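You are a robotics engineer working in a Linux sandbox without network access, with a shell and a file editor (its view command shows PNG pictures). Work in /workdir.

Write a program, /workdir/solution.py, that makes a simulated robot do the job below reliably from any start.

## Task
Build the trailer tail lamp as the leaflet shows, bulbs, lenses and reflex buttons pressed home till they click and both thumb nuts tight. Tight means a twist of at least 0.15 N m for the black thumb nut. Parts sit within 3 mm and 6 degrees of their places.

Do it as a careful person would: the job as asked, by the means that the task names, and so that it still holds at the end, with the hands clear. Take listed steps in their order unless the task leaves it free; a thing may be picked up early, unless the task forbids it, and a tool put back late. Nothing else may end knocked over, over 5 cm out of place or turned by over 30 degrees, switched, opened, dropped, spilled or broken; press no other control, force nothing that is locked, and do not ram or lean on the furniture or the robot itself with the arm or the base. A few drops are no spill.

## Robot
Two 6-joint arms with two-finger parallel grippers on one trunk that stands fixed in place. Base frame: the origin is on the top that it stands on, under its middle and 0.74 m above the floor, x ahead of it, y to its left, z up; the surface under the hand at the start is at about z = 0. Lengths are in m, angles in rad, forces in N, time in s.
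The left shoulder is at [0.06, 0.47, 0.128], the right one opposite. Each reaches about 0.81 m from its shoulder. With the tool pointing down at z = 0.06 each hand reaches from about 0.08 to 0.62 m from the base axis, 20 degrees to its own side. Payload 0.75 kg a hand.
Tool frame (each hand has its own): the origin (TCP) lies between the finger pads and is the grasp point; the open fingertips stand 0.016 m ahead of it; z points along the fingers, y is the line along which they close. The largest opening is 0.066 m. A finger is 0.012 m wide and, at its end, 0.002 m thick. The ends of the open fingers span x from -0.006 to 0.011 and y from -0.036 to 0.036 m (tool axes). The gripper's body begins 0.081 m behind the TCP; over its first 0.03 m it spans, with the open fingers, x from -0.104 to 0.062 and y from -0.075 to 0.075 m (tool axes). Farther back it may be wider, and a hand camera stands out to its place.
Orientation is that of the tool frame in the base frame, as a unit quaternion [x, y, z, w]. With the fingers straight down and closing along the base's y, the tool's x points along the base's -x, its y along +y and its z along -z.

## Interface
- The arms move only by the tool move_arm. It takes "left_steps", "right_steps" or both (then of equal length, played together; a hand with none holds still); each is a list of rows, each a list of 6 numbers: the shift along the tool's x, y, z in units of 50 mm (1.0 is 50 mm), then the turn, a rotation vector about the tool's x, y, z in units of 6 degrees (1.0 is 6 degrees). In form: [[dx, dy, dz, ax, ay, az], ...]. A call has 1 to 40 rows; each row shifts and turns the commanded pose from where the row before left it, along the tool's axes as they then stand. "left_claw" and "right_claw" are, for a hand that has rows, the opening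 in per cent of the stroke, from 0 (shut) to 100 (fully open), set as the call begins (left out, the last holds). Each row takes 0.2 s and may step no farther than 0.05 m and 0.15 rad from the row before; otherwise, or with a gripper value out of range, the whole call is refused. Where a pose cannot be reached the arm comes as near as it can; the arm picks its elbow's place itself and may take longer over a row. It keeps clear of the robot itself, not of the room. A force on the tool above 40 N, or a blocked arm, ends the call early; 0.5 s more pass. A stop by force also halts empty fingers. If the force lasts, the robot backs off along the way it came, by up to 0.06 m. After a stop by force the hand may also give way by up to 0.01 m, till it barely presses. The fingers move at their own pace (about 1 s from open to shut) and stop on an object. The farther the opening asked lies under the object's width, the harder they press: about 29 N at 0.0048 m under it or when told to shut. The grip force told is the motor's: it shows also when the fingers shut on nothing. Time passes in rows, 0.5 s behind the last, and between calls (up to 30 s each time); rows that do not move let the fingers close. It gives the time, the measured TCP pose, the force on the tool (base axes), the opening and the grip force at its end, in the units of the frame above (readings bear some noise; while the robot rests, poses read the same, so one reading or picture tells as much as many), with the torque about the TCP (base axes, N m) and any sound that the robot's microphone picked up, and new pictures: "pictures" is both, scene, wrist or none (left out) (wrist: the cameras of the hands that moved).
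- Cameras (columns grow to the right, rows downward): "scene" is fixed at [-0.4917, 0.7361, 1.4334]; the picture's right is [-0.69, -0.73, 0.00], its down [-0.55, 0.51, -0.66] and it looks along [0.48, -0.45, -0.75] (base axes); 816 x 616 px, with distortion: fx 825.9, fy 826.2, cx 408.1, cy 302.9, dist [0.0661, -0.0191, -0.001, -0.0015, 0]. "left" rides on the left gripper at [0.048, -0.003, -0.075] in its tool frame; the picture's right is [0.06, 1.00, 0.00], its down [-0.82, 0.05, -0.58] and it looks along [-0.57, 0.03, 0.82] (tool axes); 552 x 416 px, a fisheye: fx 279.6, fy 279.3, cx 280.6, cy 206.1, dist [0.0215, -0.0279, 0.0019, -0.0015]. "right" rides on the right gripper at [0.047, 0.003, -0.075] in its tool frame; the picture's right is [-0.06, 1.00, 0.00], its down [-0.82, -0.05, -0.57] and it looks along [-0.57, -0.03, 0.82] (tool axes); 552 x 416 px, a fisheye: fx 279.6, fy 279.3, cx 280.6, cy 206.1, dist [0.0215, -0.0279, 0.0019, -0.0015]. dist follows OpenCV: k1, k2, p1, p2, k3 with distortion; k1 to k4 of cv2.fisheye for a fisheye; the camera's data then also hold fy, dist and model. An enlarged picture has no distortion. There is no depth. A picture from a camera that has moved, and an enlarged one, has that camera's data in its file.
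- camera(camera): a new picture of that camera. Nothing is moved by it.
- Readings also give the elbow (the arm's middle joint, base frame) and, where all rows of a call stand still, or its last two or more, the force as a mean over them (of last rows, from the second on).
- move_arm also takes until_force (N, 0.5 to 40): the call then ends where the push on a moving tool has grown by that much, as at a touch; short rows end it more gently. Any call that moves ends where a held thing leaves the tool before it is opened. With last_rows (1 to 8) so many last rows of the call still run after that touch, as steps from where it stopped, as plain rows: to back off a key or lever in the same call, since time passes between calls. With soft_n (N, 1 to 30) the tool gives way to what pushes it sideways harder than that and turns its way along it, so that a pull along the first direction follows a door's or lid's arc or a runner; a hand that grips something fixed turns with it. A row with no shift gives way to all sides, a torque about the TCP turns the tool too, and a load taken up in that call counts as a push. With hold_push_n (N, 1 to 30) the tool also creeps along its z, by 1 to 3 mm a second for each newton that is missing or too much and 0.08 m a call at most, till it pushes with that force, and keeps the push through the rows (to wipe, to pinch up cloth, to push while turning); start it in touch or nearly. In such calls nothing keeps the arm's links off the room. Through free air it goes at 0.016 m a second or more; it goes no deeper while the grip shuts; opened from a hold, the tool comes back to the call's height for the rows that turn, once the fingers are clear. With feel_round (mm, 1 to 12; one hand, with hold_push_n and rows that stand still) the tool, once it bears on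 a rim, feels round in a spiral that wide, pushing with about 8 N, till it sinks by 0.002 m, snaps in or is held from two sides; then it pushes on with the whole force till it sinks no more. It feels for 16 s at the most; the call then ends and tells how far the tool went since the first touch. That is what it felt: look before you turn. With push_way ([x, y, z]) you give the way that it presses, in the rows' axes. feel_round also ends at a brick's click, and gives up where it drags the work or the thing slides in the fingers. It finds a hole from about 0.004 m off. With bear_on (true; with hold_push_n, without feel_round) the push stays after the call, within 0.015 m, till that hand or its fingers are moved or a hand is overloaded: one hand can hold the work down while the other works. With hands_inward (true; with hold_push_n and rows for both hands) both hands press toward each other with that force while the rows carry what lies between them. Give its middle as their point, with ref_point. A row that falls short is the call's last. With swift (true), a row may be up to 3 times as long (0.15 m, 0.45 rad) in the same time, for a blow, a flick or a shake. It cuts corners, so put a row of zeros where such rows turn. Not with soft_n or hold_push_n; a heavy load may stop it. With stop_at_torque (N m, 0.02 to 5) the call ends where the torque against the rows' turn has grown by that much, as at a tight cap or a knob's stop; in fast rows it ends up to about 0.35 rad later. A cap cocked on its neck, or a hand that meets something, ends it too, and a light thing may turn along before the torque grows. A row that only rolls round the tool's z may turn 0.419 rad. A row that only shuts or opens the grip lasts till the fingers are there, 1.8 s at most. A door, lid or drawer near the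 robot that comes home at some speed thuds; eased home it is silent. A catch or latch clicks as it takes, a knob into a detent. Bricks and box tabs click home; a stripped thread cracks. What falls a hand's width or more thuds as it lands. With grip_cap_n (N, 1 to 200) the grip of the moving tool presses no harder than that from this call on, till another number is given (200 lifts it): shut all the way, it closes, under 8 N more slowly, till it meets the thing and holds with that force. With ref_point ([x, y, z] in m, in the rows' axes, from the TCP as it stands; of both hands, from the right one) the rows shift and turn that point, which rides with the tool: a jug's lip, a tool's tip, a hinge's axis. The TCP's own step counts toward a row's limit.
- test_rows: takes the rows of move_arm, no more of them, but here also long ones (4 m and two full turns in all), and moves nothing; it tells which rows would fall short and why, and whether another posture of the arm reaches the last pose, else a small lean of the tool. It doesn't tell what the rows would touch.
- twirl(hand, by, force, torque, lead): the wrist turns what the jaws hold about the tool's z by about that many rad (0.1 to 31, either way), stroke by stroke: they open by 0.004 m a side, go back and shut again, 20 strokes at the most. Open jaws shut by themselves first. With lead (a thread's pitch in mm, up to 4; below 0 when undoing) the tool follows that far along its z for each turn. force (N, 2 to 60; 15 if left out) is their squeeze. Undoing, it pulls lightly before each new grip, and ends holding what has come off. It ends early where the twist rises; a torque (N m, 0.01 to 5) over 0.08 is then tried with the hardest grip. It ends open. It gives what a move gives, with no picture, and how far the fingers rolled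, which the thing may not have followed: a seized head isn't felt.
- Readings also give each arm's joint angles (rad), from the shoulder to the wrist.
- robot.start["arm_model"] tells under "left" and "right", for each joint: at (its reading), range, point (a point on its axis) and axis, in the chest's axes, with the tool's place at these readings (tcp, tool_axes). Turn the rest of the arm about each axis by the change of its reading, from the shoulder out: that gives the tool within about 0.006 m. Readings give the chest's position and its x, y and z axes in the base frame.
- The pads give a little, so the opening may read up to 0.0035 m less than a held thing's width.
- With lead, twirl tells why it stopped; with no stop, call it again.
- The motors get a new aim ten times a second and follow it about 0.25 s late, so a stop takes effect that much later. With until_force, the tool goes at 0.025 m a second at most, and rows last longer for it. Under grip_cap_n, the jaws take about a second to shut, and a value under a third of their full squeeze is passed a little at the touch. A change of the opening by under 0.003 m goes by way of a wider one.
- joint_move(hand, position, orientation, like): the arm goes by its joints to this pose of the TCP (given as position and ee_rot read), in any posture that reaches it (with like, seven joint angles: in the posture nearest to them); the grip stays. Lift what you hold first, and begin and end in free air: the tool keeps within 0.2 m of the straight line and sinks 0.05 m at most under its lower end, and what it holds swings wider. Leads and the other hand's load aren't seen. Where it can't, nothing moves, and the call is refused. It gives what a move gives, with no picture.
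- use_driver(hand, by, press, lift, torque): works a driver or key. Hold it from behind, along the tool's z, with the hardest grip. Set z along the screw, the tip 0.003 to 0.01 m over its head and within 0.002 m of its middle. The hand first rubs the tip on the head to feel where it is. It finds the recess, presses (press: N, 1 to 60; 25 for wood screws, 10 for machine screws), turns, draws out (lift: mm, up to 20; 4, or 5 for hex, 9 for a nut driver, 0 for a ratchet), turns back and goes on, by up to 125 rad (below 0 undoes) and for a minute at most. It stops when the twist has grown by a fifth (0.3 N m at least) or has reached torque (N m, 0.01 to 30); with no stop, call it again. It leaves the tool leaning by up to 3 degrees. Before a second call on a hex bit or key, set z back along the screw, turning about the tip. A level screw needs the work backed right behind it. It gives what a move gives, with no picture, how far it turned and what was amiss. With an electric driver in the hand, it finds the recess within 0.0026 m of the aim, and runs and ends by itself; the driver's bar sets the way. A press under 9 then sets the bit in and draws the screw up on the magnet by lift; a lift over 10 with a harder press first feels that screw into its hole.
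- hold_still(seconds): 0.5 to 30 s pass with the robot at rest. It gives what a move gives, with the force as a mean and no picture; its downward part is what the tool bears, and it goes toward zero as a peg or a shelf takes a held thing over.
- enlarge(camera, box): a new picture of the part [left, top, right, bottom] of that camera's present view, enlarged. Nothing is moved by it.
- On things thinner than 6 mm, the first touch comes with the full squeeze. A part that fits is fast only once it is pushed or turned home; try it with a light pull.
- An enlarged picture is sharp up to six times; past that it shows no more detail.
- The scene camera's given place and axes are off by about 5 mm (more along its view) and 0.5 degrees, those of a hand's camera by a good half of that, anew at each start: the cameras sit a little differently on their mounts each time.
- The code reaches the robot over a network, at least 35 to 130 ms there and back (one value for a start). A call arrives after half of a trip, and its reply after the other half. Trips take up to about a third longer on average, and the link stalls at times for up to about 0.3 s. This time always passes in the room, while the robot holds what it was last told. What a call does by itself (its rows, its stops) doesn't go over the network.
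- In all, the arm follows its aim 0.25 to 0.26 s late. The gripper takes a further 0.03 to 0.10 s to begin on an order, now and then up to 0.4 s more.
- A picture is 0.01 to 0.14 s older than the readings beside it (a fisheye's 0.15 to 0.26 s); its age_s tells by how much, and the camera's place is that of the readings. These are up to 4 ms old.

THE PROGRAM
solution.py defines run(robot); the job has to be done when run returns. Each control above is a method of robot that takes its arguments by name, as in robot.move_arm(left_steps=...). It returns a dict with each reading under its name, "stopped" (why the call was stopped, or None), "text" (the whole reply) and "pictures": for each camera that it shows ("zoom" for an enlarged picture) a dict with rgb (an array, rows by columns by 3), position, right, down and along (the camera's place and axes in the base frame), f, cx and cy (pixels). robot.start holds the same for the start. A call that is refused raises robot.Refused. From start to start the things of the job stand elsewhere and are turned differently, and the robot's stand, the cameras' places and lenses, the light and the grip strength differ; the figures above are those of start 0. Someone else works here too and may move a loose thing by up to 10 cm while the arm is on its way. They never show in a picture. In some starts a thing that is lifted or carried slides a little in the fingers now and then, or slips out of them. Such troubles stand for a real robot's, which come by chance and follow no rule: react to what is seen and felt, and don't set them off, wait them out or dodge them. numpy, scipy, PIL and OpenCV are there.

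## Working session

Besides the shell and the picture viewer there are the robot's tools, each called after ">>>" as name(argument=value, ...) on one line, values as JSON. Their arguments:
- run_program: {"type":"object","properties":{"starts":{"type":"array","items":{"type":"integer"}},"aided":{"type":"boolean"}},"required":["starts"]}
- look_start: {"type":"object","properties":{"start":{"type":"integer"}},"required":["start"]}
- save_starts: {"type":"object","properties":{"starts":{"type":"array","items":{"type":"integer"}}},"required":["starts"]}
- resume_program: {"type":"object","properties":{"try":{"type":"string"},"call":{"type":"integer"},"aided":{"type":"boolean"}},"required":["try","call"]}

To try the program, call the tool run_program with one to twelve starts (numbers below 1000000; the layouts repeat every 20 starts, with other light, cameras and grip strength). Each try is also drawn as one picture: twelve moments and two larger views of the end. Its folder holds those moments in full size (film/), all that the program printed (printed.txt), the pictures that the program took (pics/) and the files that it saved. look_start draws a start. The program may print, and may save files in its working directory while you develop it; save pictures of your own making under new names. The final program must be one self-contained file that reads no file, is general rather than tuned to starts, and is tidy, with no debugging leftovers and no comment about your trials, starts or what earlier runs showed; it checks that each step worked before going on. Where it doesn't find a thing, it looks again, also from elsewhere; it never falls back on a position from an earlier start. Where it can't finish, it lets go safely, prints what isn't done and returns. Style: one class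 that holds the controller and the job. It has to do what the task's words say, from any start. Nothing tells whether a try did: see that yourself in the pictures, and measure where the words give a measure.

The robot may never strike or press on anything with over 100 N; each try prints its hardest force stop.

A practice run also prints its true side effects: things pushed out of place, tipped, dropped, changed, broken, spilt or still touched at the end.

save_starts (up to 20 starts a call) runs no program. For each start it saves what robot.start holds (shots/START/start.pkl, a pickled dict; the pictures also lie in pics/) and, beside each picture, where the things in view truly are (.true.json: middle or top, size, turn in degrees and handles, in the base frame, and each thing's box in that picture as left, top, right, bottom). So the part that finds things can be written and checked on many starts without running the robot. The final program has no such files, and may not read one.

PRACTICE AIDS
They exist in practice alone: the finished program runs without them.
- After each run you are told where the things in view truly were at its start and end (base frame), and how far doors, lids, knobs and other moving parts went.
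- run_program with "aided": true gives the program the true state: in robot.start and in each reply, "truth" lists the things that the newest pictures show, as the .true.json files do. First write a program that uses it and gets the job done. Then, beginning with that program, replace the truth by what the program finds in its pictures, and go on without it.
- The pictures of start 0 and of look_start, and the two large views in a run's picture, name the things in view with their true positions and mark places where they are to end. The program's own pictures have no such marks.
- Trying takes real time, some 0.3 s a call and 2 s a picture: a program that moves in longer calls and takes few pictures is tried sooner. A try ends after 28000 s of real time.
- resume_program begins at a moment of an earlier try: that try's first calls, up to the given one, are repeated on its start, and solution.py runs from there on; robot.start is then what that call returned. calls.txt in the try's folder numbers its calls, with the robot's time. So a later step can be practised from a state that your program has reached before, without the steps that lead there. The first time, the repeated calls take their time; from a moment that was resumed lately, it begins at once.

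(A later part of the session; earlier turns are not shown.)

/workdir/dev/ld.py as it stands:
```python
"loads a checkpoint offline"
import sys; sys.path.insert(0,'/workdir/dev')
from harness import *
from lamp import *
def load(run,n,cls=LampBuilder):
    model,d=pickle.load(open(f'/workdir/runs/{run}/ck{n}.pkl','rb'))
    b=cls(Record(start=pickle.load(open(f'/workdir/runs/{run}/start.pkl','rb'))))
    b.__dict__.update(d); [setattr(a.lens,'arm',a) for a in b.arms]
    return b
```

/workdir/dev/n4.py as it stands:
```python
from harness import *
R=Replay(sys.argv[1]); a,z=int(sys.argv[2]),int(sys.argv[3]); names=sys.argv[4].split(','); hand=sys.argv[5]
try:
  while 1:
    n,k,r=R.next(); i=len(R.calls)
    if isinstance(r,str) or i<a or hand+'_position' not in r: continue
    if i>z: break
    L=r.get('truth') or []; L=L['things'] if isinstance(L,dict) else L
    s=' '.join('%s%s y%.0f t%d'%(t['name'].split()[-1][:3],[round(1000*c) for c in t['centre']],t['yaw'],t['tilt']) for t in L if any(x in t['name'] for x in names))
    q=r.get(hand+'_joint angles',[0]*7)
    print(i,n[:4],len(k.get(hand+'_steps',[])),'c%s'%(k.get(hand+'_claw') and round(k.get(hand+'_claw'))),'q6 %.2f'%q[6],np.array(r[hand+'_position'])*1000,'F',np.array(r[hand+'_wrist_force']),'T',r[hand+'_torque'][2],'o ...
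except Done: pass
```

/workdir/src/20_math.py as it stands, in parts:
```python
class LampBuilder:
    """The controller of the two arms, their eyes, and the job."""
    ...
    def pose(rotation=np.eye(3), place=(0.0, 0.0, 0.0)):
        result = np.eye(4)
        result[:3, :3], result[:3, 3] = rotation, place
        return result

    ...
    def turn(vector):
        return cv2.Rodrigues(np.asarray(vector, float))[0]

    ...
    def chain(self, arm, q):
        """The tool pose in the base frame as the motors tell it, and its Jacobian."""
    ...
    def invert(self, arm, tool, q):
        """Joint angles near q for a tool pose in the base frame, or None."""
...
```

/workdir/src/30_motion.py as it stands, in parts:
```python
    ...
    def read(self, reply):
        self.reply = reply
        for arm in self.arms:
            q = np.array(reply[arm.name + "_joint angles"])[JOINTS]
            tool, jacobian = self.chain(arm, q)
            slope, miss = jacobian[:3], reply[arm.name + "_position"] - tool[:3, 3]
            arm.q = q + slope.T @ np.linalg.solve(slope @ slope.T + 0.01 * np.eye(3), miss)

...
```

```bash
cd /workdir/dev; python3 n4.py ../runs/032_start41 262 326 bowl right | cut -c1-220 | sed 's/bow\[5[0-9, ]*\] y[-0-9]* t[0-9]*//; s/bow\[424, -13, 43\] y[-0-9]* t0//'
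```

```text
263 move 3 cNone q6 -0.07 [304.9 117.9  63.3] F [ 8.7 16.9  0.9] T 0.02 o48.0 g0  bow[303, 127, 19] y33 t0   
264 move 2 cNone q6 -0.08 [304.7 118.5  46.6] F [0.4 3.5 2.5] T -0.01 o48.0 g0  bow[303, 127, 19] y33 t0   
265 move 1 cNone q6 -0.07 [305.5 117.8  38.1] F [1.  0.8 2.8] T 0.06 o48.0 g0  bow[303, 127, 19] y33 t0   
266 move 6 c0.0 q6 -0.07 [306.4 118.6  34.3] F [1.1 0.3 4.1] T -0.01 o35.0 g34  bow[304, 127, 19] y33 t0   
267 move 5 cNone q6 -0.06 [306.  118.9  80.3] F [ 0.6 -1.7 -5.2] T -0.03 o35.0 g34  bow[305, 127, 65] y32 t0   
268 move 12 cNone q6 -0.03 [ 428.3 -154.   133. ] F [8.3 7.6 0.1] T 0.03 o35.0 g33  bow[430, -148, 118] y4 t1   
269 hold 0 cNone q6 -0.03 [ 428.2 -154.2  133. ] F [7.9 6.4 0.2] T 0.02 o35.0 g32  bow[430, -148, 118] y4 t1   
272 move 2 cNone q6 -0.03 [ 421.3 -163.1  117.2] F [7.6 6.5 0.3] T 0.03 o35.0 g33  bow[423, -157, 102] y4 t1   
273 move 3 cNone q6 -0.04 [ 422.1 -165.5   98.6] F [0.9 1.2 3.9] T 0.04 o35.0 g33  bow[423, -159, 84] y3 t1   
274 move 2 cNone q6 -0.03 [ 422.  -165.1   85.4] F [-1.3 -1.7  2.8] T 0.01 o35.0 g33  bow[423, -158, 71] y3 t1   
275 move 2 cNone q6 -0.03 [ 422.8 -164.2   76.9] F [1.5 0.8 4.7] T 0.02 o35.0 g33  bow[423, -157, 62] y3 t1   
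276 move 2 cNone q6 -0.03 [ 422.9 -164.5   68.2] F [2.2 1.2 3.4] T 0.02 o35.0 g33  bow[423, -157, 53] y3 t1   
277 move 1 cNone q6 -0.03 [ 423.5 -164.7   61.2] F [1.4 0.7 2.9] T 0.03 o35.0 g33  bow[424, -157, 47] y3 t1   
278 move 1 cNone q6 -0.03 [ 424.  -164.7   60.5] F [-1.7 -2.5 12. ] T -0.08 o35.0 g33  bow[424, -157, 46] y3 t0   
279 move 5 cNone q6 -0.03 [ 422.2 -164.7   97.4] F [-0.5 -0.4 -4.8] T -0.03 o35.0 g33  bow[424, -158, 82] y3 t1   
280 move 4 cNone q6 -0.02 [ 428.  -157.8  139.9] F [-2.9 -3.9 -2.3] T -0.01 o35.0 g33  bow[430, -152, 125] y3 t0   
281 hold 0 cNone q6 -0.02 [ 428.2 -157.6  140.4] F [-1.9 -3.5 -2.9] T 0.01 o35.0 g33  bow[431, -152, 126] y3 t0   
284 move 2 cNone q6 -0.02 [ 420.8 -164.2  115.9] F [1.1 1.8 2. ] T 0.05 o35.0 g32  bow[423, -158, 101] y3 t1   
285 move 3 cNone q6 -0.02 [ 421.5 -164.5   98.8] F [1.5 0.6 4. ] T 0.03 o35.0 g33  bow[423, -158, 84] y3 t1   
286 move 2 cNone q6 -0.03 [ 422.3 -164.4   85.7] F [1.4 0.5 3. ] T 0.0 o35.0 g34  bow[423, -157, 71] y3 t1   
287 move 2 cNone q6 -0.03 [ 422.7 -164.7   77. ] F [0.8 0.2 3.3] T 0.01 o35.0 g33  bow[423, -157, 62] y3 t1   
288 move 2 cNone q6 -0.03 [ 422.9 -164.8   68.6] F [0.7 0.6 4.3] T 0.06 o35.0 g33  bow[424, -157, 54] y3 t1   
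289 move 1 cNone q6 -0.03 [ 423.1 -164.3   62. ] F [0.8 1.4 3.3] T 0.03 o35.0 g33  bow[424, -157, 47] y4 t1   
290 move 1 cNone q6 -0.02 [ 423.6 -164.3   61. ] F [-3.8 -2.8 18.2] T -0.17 o35.0 g33  bow[424, -156, 46] y3 t0   
291 move 5 cNone q6 -0.03 [ 421.7 -164.3   97. ] F [ 0.1 -0.1 -5.8] T -0.02 o35.0 g33  bow[423, -158, 82] y4 t1   
292 move 4 cNone q6 -0.02 [ 428.3 -157.6  141.3] F [-3.6 -3.6 -4.5] T -0.01 o35.0 g33  bow[431, -152, 127] y3 t0   
293 hold 0 cNone q6 -0.02 [ 428.4 -157.5  141.6] F [-4.3 -2.8 -2.9] T -0.03 o35.0 g33  bow[431, -152, 127] y3 t0   
296 move 2 cNone q6 -0.03 [ 422.9 -162.7  117.2] F [0.7 0.2 4.8] T -0.03 o35.0 g33  bow[425, -156, 102] y4 t1   
297 move 3 cNone q6 -0.03 [ 423.5 -162.5   98.7] F [0.9 0.2 3.7] T 0.04 o35.0 g33  bow[425, -156, 84] y4 t1   
298 move 2 cNone q6 -0.03 [ 423.5 -163.4   85.3] F [1.6 0.3 3.8] T 0.01 o35.0 g33  bow[425, -156, 71] y3 t1   
299 move 2 cNone q6 -0.03 [ 424.  -163.5   75.9] F [-1.6 -1.4  1. ] T 0.0 o35.0 g33  bow[425, -156, 61] y3 t1   
300 move 2 cNone q6 -0.03 [ 424.2 -163.7   69.7] F [-0.4 -1.4 10.1] T 0.02 o35.0 g33  bow[425, -156, 55] y3 t1   
301 move 2 cNone q6 -0.03 [ 424.1 -164.    61.8] F [0.1 0.8 4. ] T 0.02 o35.0 g33  bow[424, -156, 47] y4 t1   
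302 move 1 cNone q6 -0.03 [ 424.1 -164.1   60.7] F [-4.2 -2.9 17.4] T -0.12 o35.0 g33  bow[424, -156, 46] y4 t1   
303 move 5 cNone q6 -0.02 [ 423.7 -163.4   98.5] F [-0.8  0.7 -4.2] T -0.01 o35.0 g33  bow[425, -157, 84] y3 t1   
304 move 4 cNone q6 -0.02 [ 427.7 -157.3  138.1] F [-3.9 -1.9 -4.6] T -0.02 o35.0 g33  bow[430, -151, 123] y3 t1   
305 hold 0 cNone q6 -0.02 [ 427.8 -157.1  138.6] F [-2.5 -2.2 -3.9] T -0.03 o35.0 g33  bow[430, -151, 124] y3 t1   
308 move 2 cNone q6 -0.03 [ 421.4 -162.3  115.2] F [7.4 5.4 0.3] T -0.01 o35.0 g33  bow[423, -156, 100] y4 t1   
309 move 3 cNone q6 -0.02 [ 421.5 -162.7   98.7] F [1.4 0.3 2.4] T 0.0 o35.0 g33  bow[423, -156, 84] y3 t1   
310 move 2 cNone q6 -0.02 [ 421.6 -163.    86.1] F [0.7 0.3 4.1] T 0.0 o35.0 g33  bow[423, -155, 71] y3 t1   
311 move 2 cNone q6 -0.03 [ 421.3 -163.1   76.3] F [0.3 0.5 4.4] T 0.03 o35.0 g33  bow[422, -156, 62] y4 t1   
312 move 2 cNone q6 -0.03 [ 423.2 -162.1   71.7] F [1.2 0.6 7.7] T 0.03 o35.0 g33  bow[424, -154, 57] y4 t0   
313 move 4 cNone q6 -0.02 [ 422.  -161.7   97.9] F [ 0.2  0.7 -5.4] T -0.01 o35.0 g33  bow[423, -155, 83] y3 t1   
314 move 4 cNone q6 -0.02 [ 428.1 -155.3  140.3] F [-3.9 -2.7 -3. ] T -0.02 o35.0 g33  bow[430, -150, 125] y3 t1   
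315 hold 0 cNone q6 -0.02 [ 428.4 -155.3  140.7] F [-3.7 -2.6 -4.3] T -0.03 o35.0 g33  bow[431, -149, 126] y3 t1   
318 move 2 cNone q6 -0.03 [ 420.7 -162.8  117.9] F [ 8.2  6.9 -0.4] T 0.02 o35.0 g34  bow[422, -157, 103] y4 t1   
319 move 3 cNone q6 -0.02 [ 421.  -162.6   98.4] F [1.1 0.8 3.4] T 0.02 o35.0 g33  bow[422, -156, 84] y3 t1   
320 move 2 cNone q6 -0.03 [ 421.5 -163.7   85.9] F [0.7 1.1 2.6] T -0.01 o35.0 g33  bow[423, -157, 71] y4 t1   
321 move 2 cNone q6 -0.03 [ 422.1 -163.9   76.7] F [0.3 0.5 3.2] T 0.01 o35.0 g33  bow[423, -157, 62] y4 t1   
322 move 2 cNone q6 -0.03 [ 422.7 -164.3   70.1] F [ 2.3 -0.2  5.5] T 0.02 o35.0 g33  bow[423, -156, 55] y4 t0   
323 move 2 cNone q6 -0.03 [ 423.  -164.8   63.8] F [3.2 0.8 3.7] T 0.03 o35.0 g32  bow[423, -157, 49] y4 t1   
324 move 2 cNone q6 -0.03 [ 423.2 -164.9   60.4] F [-0.7 -2.4 16.7] T -0.02 o35.0 g33  bow[423, -157, 46] y4 t1   
325 move 1 cNone q6 -0.03 [ 423.2 -164.9   60.6] F [-0.3  1.6 -0.9] T -0.03 o35.0 g33  bow[423, -157, 46] y4 t1   
326 move 3 c73 q6 -0.03 [ 423.4 -165.3   60.4] F [ 6.1  4.1 -0.5] T 0.01 o48.0 g0  bow[424, -157, 43] y4 t0   
```

```bash
cd /workdir/dev; cat > j1.py <<'EOF'
"joint aims against readings, from recorded tries"
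from ld import *
import glob
out=[]
for run in sorted(glob.glob('../runs/032_*')):
    f=open(run+'/calls.pkl','rb'); st=pickle.load(f); b=LampBuilder(Record(start=st)); calls=[]
    try:
        while 1:
            n,k,r=pickle.load(f)
            if not isinstance(r,str): r.pop('pictures',None); r.pop('truth',None)
            calls.append((n,k,r))
    except EOFError: pass
    aim={}; 
    for i,(n,k,r) in enumerate(calls):
        if isinstance(r,str) or 'left_joint angles' not in r: continue
        before={a.name:a.q.copy() for a in b.arms}; b.read(r)
        for a in b.arms:
            if n=='joint_move' and k['hand']==a.name:
                aim[a.name]=b.pose(Rotation.from_quat(k['orientation']).as_matrix(),k['position'])
            elif n=='move_arm' and a.name+'_steps' in k and aim.get(a.name) is not None:
                for row in k[a.name+'_steps']:
                    aim[a.name]=aim[a.name]@b.pose(b.turn(np.radians(np.array(row[3:])*6)),np.array(row[:3])*0.05)
                if r['stopped'] or 'out of reach' in r['text']: aim[a.name]=None; continue
                qa=b.invert(a,aim[a.name],a.q)
                if qa is None: continue
                T,J=b.chain(a,a.q)
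                out.append(dict(run=run[-2:],i=i+1,arm=a.name,qa=qa,q=a.q.copy(),q0=before[a.name],T=T,J=J,rows=len(k[a.name+'_steps']),still=not np.any(k[a.name+'_steps']),F=np.array(r[a.name+'_wrist_force']),grip=r[a.name+'_grasp_force'],qs=None))
            elif n=='hold_still' and out and out[-1]['arm']==a.name and out[-1]['i']==i: out[-1]['qs']=a.q.copy()
pickle.dump(out,open('joints.pkl','wb')); print(len(out),sum(o['qs'] is not None for o in out))
EOF
python3 j1.py; cat > j2.py <<'EOF'
from ld import *
D=pickle.load(open('joints.pkl','rb'))
np.set_printoptions(precision=2)
S=[d for d in D if d['qs'] is not None]
cr=np.array([d['J'][:3]@(d['qs']-d['q']) for d in S])*1000
print('creep',cr.std(0),np.abs(cr).max(0))
g=[d for d in S if d['rows']<=3]; cr=np.array([d['J'][:3]@(d['qs']-d['q']) for d in g])*1000; print(len(g),cr.mean(0),cr.std(0),np.abs(cr).max(0))
def feats(d,j,q):
    T,J=d['T'],d['J']
    def lever(p): return J[2,j]+np.cross(J[3:,j],T[:3,:3]@p)[2]
    s=np.sign(q[j]-d['q0'][j])
    return [1,lever(np.array([0,0,-0.12])),lever(np.array([0,0,0]))-lever(np.array([0,0,-0.12])),lever(np.array([-0.1,0,0]))-lever(np.zeros(3)),s,s*abs(lever(np.array([0,0,-0.12])))]
G=[d for d in D if d['rows']<=6 and not d['still'] and d['T'][2,3]>0.065 and abs(d['F'][2])<7]
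for j in range(6):
    U=[d for d in G if abs(d['q'][j]-d['q0'][j])>0.004]
    A=np.array([feats(d,j,d['q']) for d in U]); y=np.array([d['qa'][j]-d['q'][j] for d in U])*1000
    w=np.ones(len(y))
    for _ in range(5):
        c=np.linalg.lstsq(A*w[:,None],y*w,rcond=1e-6)[0]; r=y-A@c; w=1/np.sqrt(1+(r/(2*np.median(abs(r))+1e-9))**2)
    print(j,len(U),c,'rms %.2f mad %.2f'%(r.std(),np.median(abs(r))), 'feat sd',A.std(0))
    for run in sorted({d['run'] for d in U}):
        s=''
        for arm in('left','right'):
            m=np.array([d['run']==run and d['arm']==arm for d in U])
            if m.sum()>10: s+=' %s up %.1f down %.1f'%(arm,np.median(r[m&(A[:,4]>0)]),np.median(r[m&(A[:,4]<0)]))
        print('    ',run,s)
EOF
python3 j2.py 2>&1 | grep -v Warn
```

```text
4552 1001
creep [0.22 0.23 0.47] [1.31 1.19 3.21]
153 [-0.08 -0.03 -0.51] [0.2  0.24 0.43] [0.68 0.96 1.88]
0 338 [-0.09  0.    0.    0.    1.88  0.  ] rms 3.04 mad 1.82 feat sd [0. 0. 0. 0. 1. 0.]
     41  left up 0.2 down 0.4 right up -0.6 down 0.1
     42 
     45  left up 0.4 down 1.1 right up -0.8 down -0.1
     47  left up -0.1 down -0.6 right up -4.3 down -3.3
     49  left up 2.6 down 0.8 right up 1.3 down -0.8
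     51  left up -1.0 down 2.3 right up 0.2 down -0.7
     52  left up 0.7 down 0.7 right up 0.3 down -1.1
     54  left up 0.7 down -0.5 right up -1.7 down 1.8
1 1288 [  3.22  57.73 -28.83   2.48   7.59  26.13] rms 5.62 mad 2.30 feat sd [0.   0.09 0.02 0.03 0.95 0.46]
     41  left up -1.7 down 1.1 right up 0.4 down -0.6
     42  left up 1.2 down -1.2 right up 0.4 down -1.5
     45  left up -1.0 down 0.0 right up -0.2 down -2.9
     47  left up 0.8 down 1.3 right up 1.1 down 2.8
     49  left up 0.1 down 0.8 right up 1.1 down 1.4
     51  left up -1.5 down 2.1 right up -0.2 down 0.4
     52  left up 0.7 down -0.9 right up -0.4 down -1.6
     54  left up 0.6 down 0.1 right up -0.4 down -1.7
2 1549 [ -8.94 -10.5   35.02   0.9   12.09 -15.44] rms 9.40 mad 4.04 feat sd [0.   0.02 0.02 0.03 0.93 0.28]
     41  left up 1.3 down 5.6 right up 0.0 down -2.4
     42  left up 0.3 down -3.5 right up 3.6 down -7.8
     45  left up 2.3 down -0.4 right up 0.9 down 0.4
     47  left up -2.0 down 1.4 right up -2.5 down -6.4
     49  left up 0.5 down -0.7 right up -2.7 down -4.5
     51  left up -1.6 down 2.9 right up -0.5 down -0.1
     52  left up 2.3 down -1.2 right up 1.7 down 2.2
     54  left up -0.8 down 2.0 right up 0.0 down 1.7
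3 264 [     0.68 -17445.81  11600.85    -34.81     -1.1     135.56] rms 4.17 mad 2.62 feat sd [0.   0.02 0.02 0.05 1.   0.02]
     41  left up 0.9 down 0.3 right up -0.9 down 2.1
     42 
     45  left up 0.3 down 1.7
     47  left up -2.3 down 0.4 right up -3.7 down -3.8
     49  left up -1.2 down -2.1 right up -2.8 down -2.3
     51  right up 0.1 down 0.7
     52  right up 3.8 down 1.6
     54  right up 2.1 down 2.5
4 1544 [   -0.29 -7925.78  5287.98    -7.99     3.74    29.71] rms 5.55 mad 3.26 feat sd [0.   0.01 0.02 0.03 0.91 0.01]
     41  left up -2.0 down -1.6 right up 1.2 down -0.2
     42  left up 1.0 down 0.4 right up -1.1 down -3.9
     45  left up -1.7 down -1.5 right up -0.5 down -0.3
     47  left up -1.5 down 1.1 right up 3.3 down 2.5
     49  left up 0.3 down -0.1 right up 3.5 down 3.0
     51  left up 0.1 down -0.0 right up 0.0 down -0.3
     52  left up -1.1 down -1.9 right up -1.5 down -1.4
     54  left up -2.1 down 0.4 right up -0.1 down -1.2
5 743 [    -0.14  66662.87   -193.41   -107.79      0.96 -46746.43] rms 10.68 mad 3.93 feat sd [0.   0.   0.   0.   0.99 0.  ]
     41  left up -1.6 down -3.9 right up -1.7 down 1.2
     42  left up 2.2 down -3.9
     45  left up -3.9 down -1.4 right up 1.5 down 0.1
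     47  left up -1.6 down -0.2 right up 10.0 down 24.3
     49  left up 1.7 down -2.0 right up 3.3 down -1.4
     51  left up -2.1 down -0.7 right up 2.5 down 1.5
     52  left up 2.3 down -0.4 right up -2.9 down -2.4
     54  left up 0.3 down -0.6 right up 1.0 down -0.9
```

```bash
cd /workdir/dev; cat > j3.py <<'EOF'
from ld import *
D=pickle.load(open('joints.pkl','rb'))
run,arm,a,z=sys.argv[1],sys.argv[2],int(sys.argv[3]),int(sys.argv[4])
for d in D:
    if d['run']==run and d['arm']==arm and a<=d['i']<=z:
        print(d['i'],d['rows'],'aim-q',((d['qa']-d['q'])*1000).round().astype(int),'moved',((d['q']-d['q0'])*1000).round().astype(int),'q',d['q'],'g%.0f'%d['grip'])
EOF
python3 j3.py 47 right 555 680 | awk 'NR<22||NR>75||NR%8<2'; grep -n "joint_move" ../runs/032_start47/calls.txt | cut -c1-60 | head -40
```

```text
557 3 aim-q [  2 -41  -1  -3   0   5] moved [ -54 -106  285   -4 -162  -59] q [ 0.63  0.35  1.5   0.01  1.26 -0.57] g26
558 2 aim-q [ 5 -4 -1 -2  2  8] moved [  3  11  22   0 -34   1] q [ 0.64  0.36  1.52  0.01  1.23 -0.57] g26
559 2 aim-q [ 5 -5  2 -2  0  8] moved [  0  14  21   0 -35   0] q [ 0.64  0.37  1.54  0.01  1.19 -0.57] g26
560 2 aim-q [ 2 -4  0 -3  2  8] moved [  2  10  18   0 -28   0] q [ 0.64  0.38  1.56  0.01  1.16 -0.57] g26
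561 2 aim-q [-1  0 -4 -2  2  6] moved [ -2   7  19   0 -26   2] q [ 0.64  0.39  1.57  0.01  1.14 -0.57] g26
562 1 aim-q [ 5  3 -3 -2 -7  4] moved [-1  3  4  0 -5  2] q [ 0.64  0.39  1.58  0.01  1.13 -0.57] g26
563 1 aim-q [  0 -23  -6   0  -1   0] moved [0 0 0 0 0 0] q [ 0.64  0.39  1.58  0.01  1.13 -0.57] g26
564 3 aim-q [  0 -23  -5   1  -2   0] moved [ 0  0 -1 -1  1  0] q [ 0.64  0.39  1.58  0.01  1.13 -0.57] g0
565 5 aim-q [ -1 -41 -12   0   2  -1] moved [  0 -46 -72   0 116   0] q [ 0.64  0.34  1.51  0.01  1.25 -0.57] g0
568 10 aim-q [  4 -38  -6  -3   0   3] moved [  17  -15  -64    4   94 -932] q [ 0.65  0.33  1.44  0.01  1.34 -1.5 ] g0
571 1 aim-q [ -3 -17   4  -3  -5   0] moved [-19   1  48   0 -65 -21] q [ 0.63  0.33  1.49  0.01  1.28 -1.52] g0
572 3 aim-q [ 1 -5  2 -4 -3  5] moved [ -1  20  42   0 -61  -2] q [ 0.63  0.35  1.53  0.01  1.22 -1.52] g0
573 2 aim-q [ 2 -3  0 -3 -4  4] moved [  2  15  29   0 -42   2] q [ 0.63  0.36  1.56  0.01  1.18 -1.52] g0
574 2 aim-q [-2 -5  2 -3 -3  6] moved [ -1  16  18   0 -35  -3] q [ 0.63  0.38  1.58  0.01  1.14 -1.52] g0
575 1 aim-q [ 2 -3  0 -3 -6  7] moved [  0   9  14   0 -20   0] q [ 0.63  0.39  1.59  0.01  1.12 -1.52] g0
576 3 aim-q [ 2 -4 -1 -3 -6  7] moved [0 0 1 0 0 0] q [ 0.63  0.39  1.59  0.01  1.12 -1.52] g26
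577 1 aim-q [  1  -3 -12  -1 -10   6] moved [ 1  0  0 -2  0  1] q [ 0.63  0.39  1.59  0.01  1.12 -1.52] g26
578 12 aim-q [  2  -4 -12  -1  -5   8] moved [  -1    1    0    0   -4 1198] q [ 0.63  0.39  1.59  0.01  1.12 -0.33] g26
579 6 aim-q [  1 -23  -9   1   3 -10] moved [    0    -1     0    -2     0 -1184] q [ 0.63  0.39  1.59  0.01  1.12 -1.51] g0
580 3 aim-q [  0 -22  -9   2  -1   0] moved [  0   0   0  -1   4 -10] q [ 0.63  0.39  1.59  0.01  1.12 -1.52] g26
581 1 aim-q [  0  -2 -10   2 -10   3] moved [ 0  0  0  1  0 -2] q [ 0.63  0.39  1.59  0.01  1.12 -1.52] g26
584 12 aim-q [  0 -23  -9   0   1   8] moved [   0    0    0    0    0 1187] q [ 0.63  0.39  1.59  0.01  1.12 -0.33] g26
585 6 aim-q [  0 -22  -8   1   0  -2] moved [    0     0    -1    -2     0 -1190] q [ 0.63  0.39  1.59  0.01  1.12 -1.52] g0
592 12 aim-q [  1 -22  -8   0   2  10] moved [  -1    0    1    0    0 1188] q [ 0.63  0.39  1.59  0.01  1.12 -0.33] g26
593 6 aim-q [ -1 -23  -7   2   0  -9] moved [    2     0    -1    -3     1 -1181] q [ 0.63  0.39  1.59  0.01  1.12 -1.51] g0
600 12 aim-q [  1 -22  -7   0  -1  20] moved [  -2    0    0    3   -1 1175] q [ 0.63  0.39  1.59  0.01  1.12 -0.34] g26
601 6 aim-q [  0 -22  -6   1  -1  -3] moved [    2     0     0    -2     0 -1177] q [ 0.63  0.39  1.59  0.01  1.12 -1.52] g0
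608 12 aim-q [  0 -22  -6   2   2  24] moved [  -1    1    0   -2   -3 1181] q [ 0.63  0.39  1.59  0.01  1.12 -0.34] g26
609 6 aim-q [  0 -22  -7  -1   3   2] moved [    0     0     1     2    -1 -1178] q [ 0.63  0.39  1.59  0.01  1.12 -1.52] g0
616 12 aim-q [  0 -22  -4   2  -1  22] moved [   0    0   -1   -4    3 1189] q [ 0.63  0.39  1.59  0.01  1.12 -0.34] g26
617 6 aim-q [  0 -22  -4   1  -1   7] moved [    0     0     0     0     0 -1185] q [ 0.63  0.39  1.59  0.01  1.12 -1.53] g0
624 12 aim-q [  1 -22  -6   0  -2  24] moved [  -2    0    0    3    0 1178] q [ 0.63  0.39  1.59  0.01  1.12 -0.34] g26
625 6 aim-q [  0 -22  -4   2  -3   9] moved [    2     0    -1    -3     0 -1185] q [ 0.63  0.39  1.59  0.01  1.12 -1.53] g0
632 12 aim-q [  1 -22  -7   2   0  29] moved [   0    0    0    0    0 1176] q [ 0.63  0.39  1.59  0.01  1.12 -0.35] g26
633 6 aim-q [  1 -22  -6   0  -1  12] moved [    0     0    -1     2     0 -1183] q [ 0.63  0.39  1.59  0.01  1.12 -1.53] g0
636 12 aim-q [  0 -22  -6   2   0  31] moved [  -1    0    0    0    0 1180] q [ 0.63  0.39  1.59  0.01  1.12 -0.35] g26
637 6 aim-q [  0 -21  -6   2  -2  11] moved [    0     0     0    -1     1 -1180] q [ 0.63  0.39  1.59  0.01  1.12 -1.53] g0
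638 17 aim-q [  1 -22  -6   0   0  29] moved [  -1    0    0    3   -1 1182] q [ 0.63  0.39  1.59  0.01  1.12 -0.35] g5
639 6 aim-q [  0 -22  -6  -1   1  18] moved [    1     0     1     0    -1 -1189] q [ 0.63  0.39  1.59  0.01  1.12 -1.54] g0
640 17 aim-q [  0 -21  -8   3   2  29] moved [   0   -1    2   -3    0 1189] q [ 0.63  0.39  1.59  0.01  1.12 -0.35] g6
641 6 aim-q [  0 -21  -8   1   1  12] moved [    0     0     0     1     0 -1183] q [ 0.63  0.39  1.59  0.01  1.12 -1.53] g0
642 17 aim-q [  0 -21  -6   3   0  26] moved [   0    1   -1   -1    2 1186] q [ 0.63  0.39  1.59  0.01  1.12 -0.35] g5
643 6 aim-q [ -1 -21  -6   1  -1  18] moved [    1     0     0     1     0 -1192] q [ 0.63  0.39  1.59  0.01  1.12 -1.54] g0
644 17 aim-q [  1 -21  -6   1  -1  31] moved [  -1    0    1    0    0 1187] q [ 0.63  0.39  1.59  0.01  1.12 -0.35] g8
645 6 aim-q [  1 -21  -6   1  -1  14] moved [    0     0     0     0     0 -1183] q [ 0.63  0.39  1.59  0.01  1.12 -1.53] g0
646 1 aim-q [  0 -23  -6   1  -1  19] moved [  0   0   0  -1   0 -19] q [ 0.63  0.39  1.59  0.01  1.12 -1.55] g0
647 3 aim-q [  0 -22  -6   1   4  26] moved [ 0 -1  1  0 -5 -7] q [ 0.63  0.39  1.59  0.01  1.12 -1.56] g0
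648 5 aim-q [  0 -37 -20  -2   7  28] moved [ -1 -51 -63   2 112 -28] q [ 0.63  0.34  1.53  0.01  1.23 -1.59] g0
649 18 aim-q [  7  -5 -24  -3   3  33] moved [ 674 -403  425    2  -11 2387] q [ 1.31 -0.07  1.95  0.01  1.22  0.8 ] g0
652 14 aim-q [  4  13 -33   0   5  30] moved [ -232   -17     7    -4    -1 -1632] q [ 1.07 -0.08  1.96  0.01  1.21 -0.83] g0
655 20 aim-q [ -4  29 -41   4  21   6] moved [ 502  164  132 -807 -185 -298] q [ 1.58  0.08  2.09 -0.8   1.03 -1.13] g0
656 4 aim-q [ -7  27 -41  11  23   0] moved [  0  65  18 -38 -59  70] q [ 1.58  0.14  2.11 -0.83  0.97 -1.06] g0
657 2 aim-q [ -7  23 -38  12  21  -2] moved [  0  27   7 -16 -10  30] q [ 1.58  0.17  2.12 -0.85  0.96 -1.03] g0
660 3 aim-q [ -5  21 -44  14  20  -6] moved [  7  43  10 -21 -21  52] q [ 1.58  0.21  2.13 -0.87  0.94 -0.98] g0
661 2 aim-q [ -9  20 -38  13  19   0] moved [  0  34   2 -20 -29  31] q [ 1.58  0.25  2.13 -0.89  0.91 -0.95] g0
662 2 aim-q [ -8  18 -40  15  21  -5] moved [ -1  25   7 -17 -11  32] q [ 1.58  0.27  2.14 -0.91  0.9  -0.92] g0
663 1 aim-q [ -9  18 -40  16  20 -12] moved [1 1 0 0 0 5] q [ 1.58  0.27  2.14 -0.91  0.9  -0.91] g0
664 6 aim-q [ -8  18 -40  16  20  -3] moved [ 0  0  0  0  0 -9] q [ 1.58  0.27  2.14 -0.91  0.9  -0.92] g26
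665 4 aim-q [ -4  -3 -54  10  26   2] moved [   4 -141    7   65   70 -139] q [ 1.59  0.13  2.15 -0.84  0.97 -1.06] g27
666 26 aim-q [ -5  -2 -29  -7   1  30] moved [ -776   610 -1415  1103   400   272] q [ 0.81  0.74  0.73  0.26  1.37 -0.79] g26
670 3 aim-q [ -1  16 -54 -11   9  34] moved [ 72  52  22  -9 -89  56] q [ 0.88  0.8   0.75  0.25  1.28 -0.73] g26
671 2 aim-q [ -8  12 -38  -8  10  27] moved [  1   2  28  -1 -38  -2] q [ 0.88  0.8   0.78  0.25  1.24 -0.73] g26
672 2 aim-q [ -8  11 -34  -6   9  31] moved [  0   3  48   1 -39 -14] q [ 0.88  0.8   0.83  0.25  1.2  -0.75] g26
673 2 aim-q [ -8   6 -35  -5   4  27] moved [  0   7   9   2 -22  -3] q [ 0.88  0.81  0.83  0.25  1.18 -0.75] g26
674 2 aim-q [ -8  17 -24  -7   7  31] moved [  0  -8  29   5 -29 -11] q [ 0.88  0.8   0.86  0.26  1.15 -0.76] g26
675 4 aim-q [ -6   8 -47  -8  11  31] moved [ -1   1 -78  -8  95  23] q [ 0.88  0.8   0.79  0.25  1.24 -0.74] g26
676 5 aim-q [ -5 -34 -39  -4  11  27] moved [-71 -27 -46   7 111 -46] q [ 0.81  0.78  0.74  0.26  1.36 -0.78] g26
680 3 aim-q [ -4   3 -37  -6  -3  24] moved [ 74  33  -5  -7 -68  61] q [ 0.88  0.81  0.73  0.25  1.29 -0.72] g26
1:1 0.8 s joint_move
2:2 1.6 s joint_move
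4:4 6.0 s joint_move
44:44 51.0 s joint_move
83:83 117.8 s joint_move
143:143 200.5 s joint_move
177:177 243.2 s joint_move
205:205 286.2 s joint_move
239:239 329.0 s joint_move
308:308 417.9 s joint_move
342:342 459.7 s joint_move
370:370 502.4 s joint_move
780:780 1098.4 s joint_move
925:925 1383.4 s joint_move
944:944 1429.1 s joint_move
1002:1002 1509.4 s joint_move
1044:1044 1561.4 s joint_move
```

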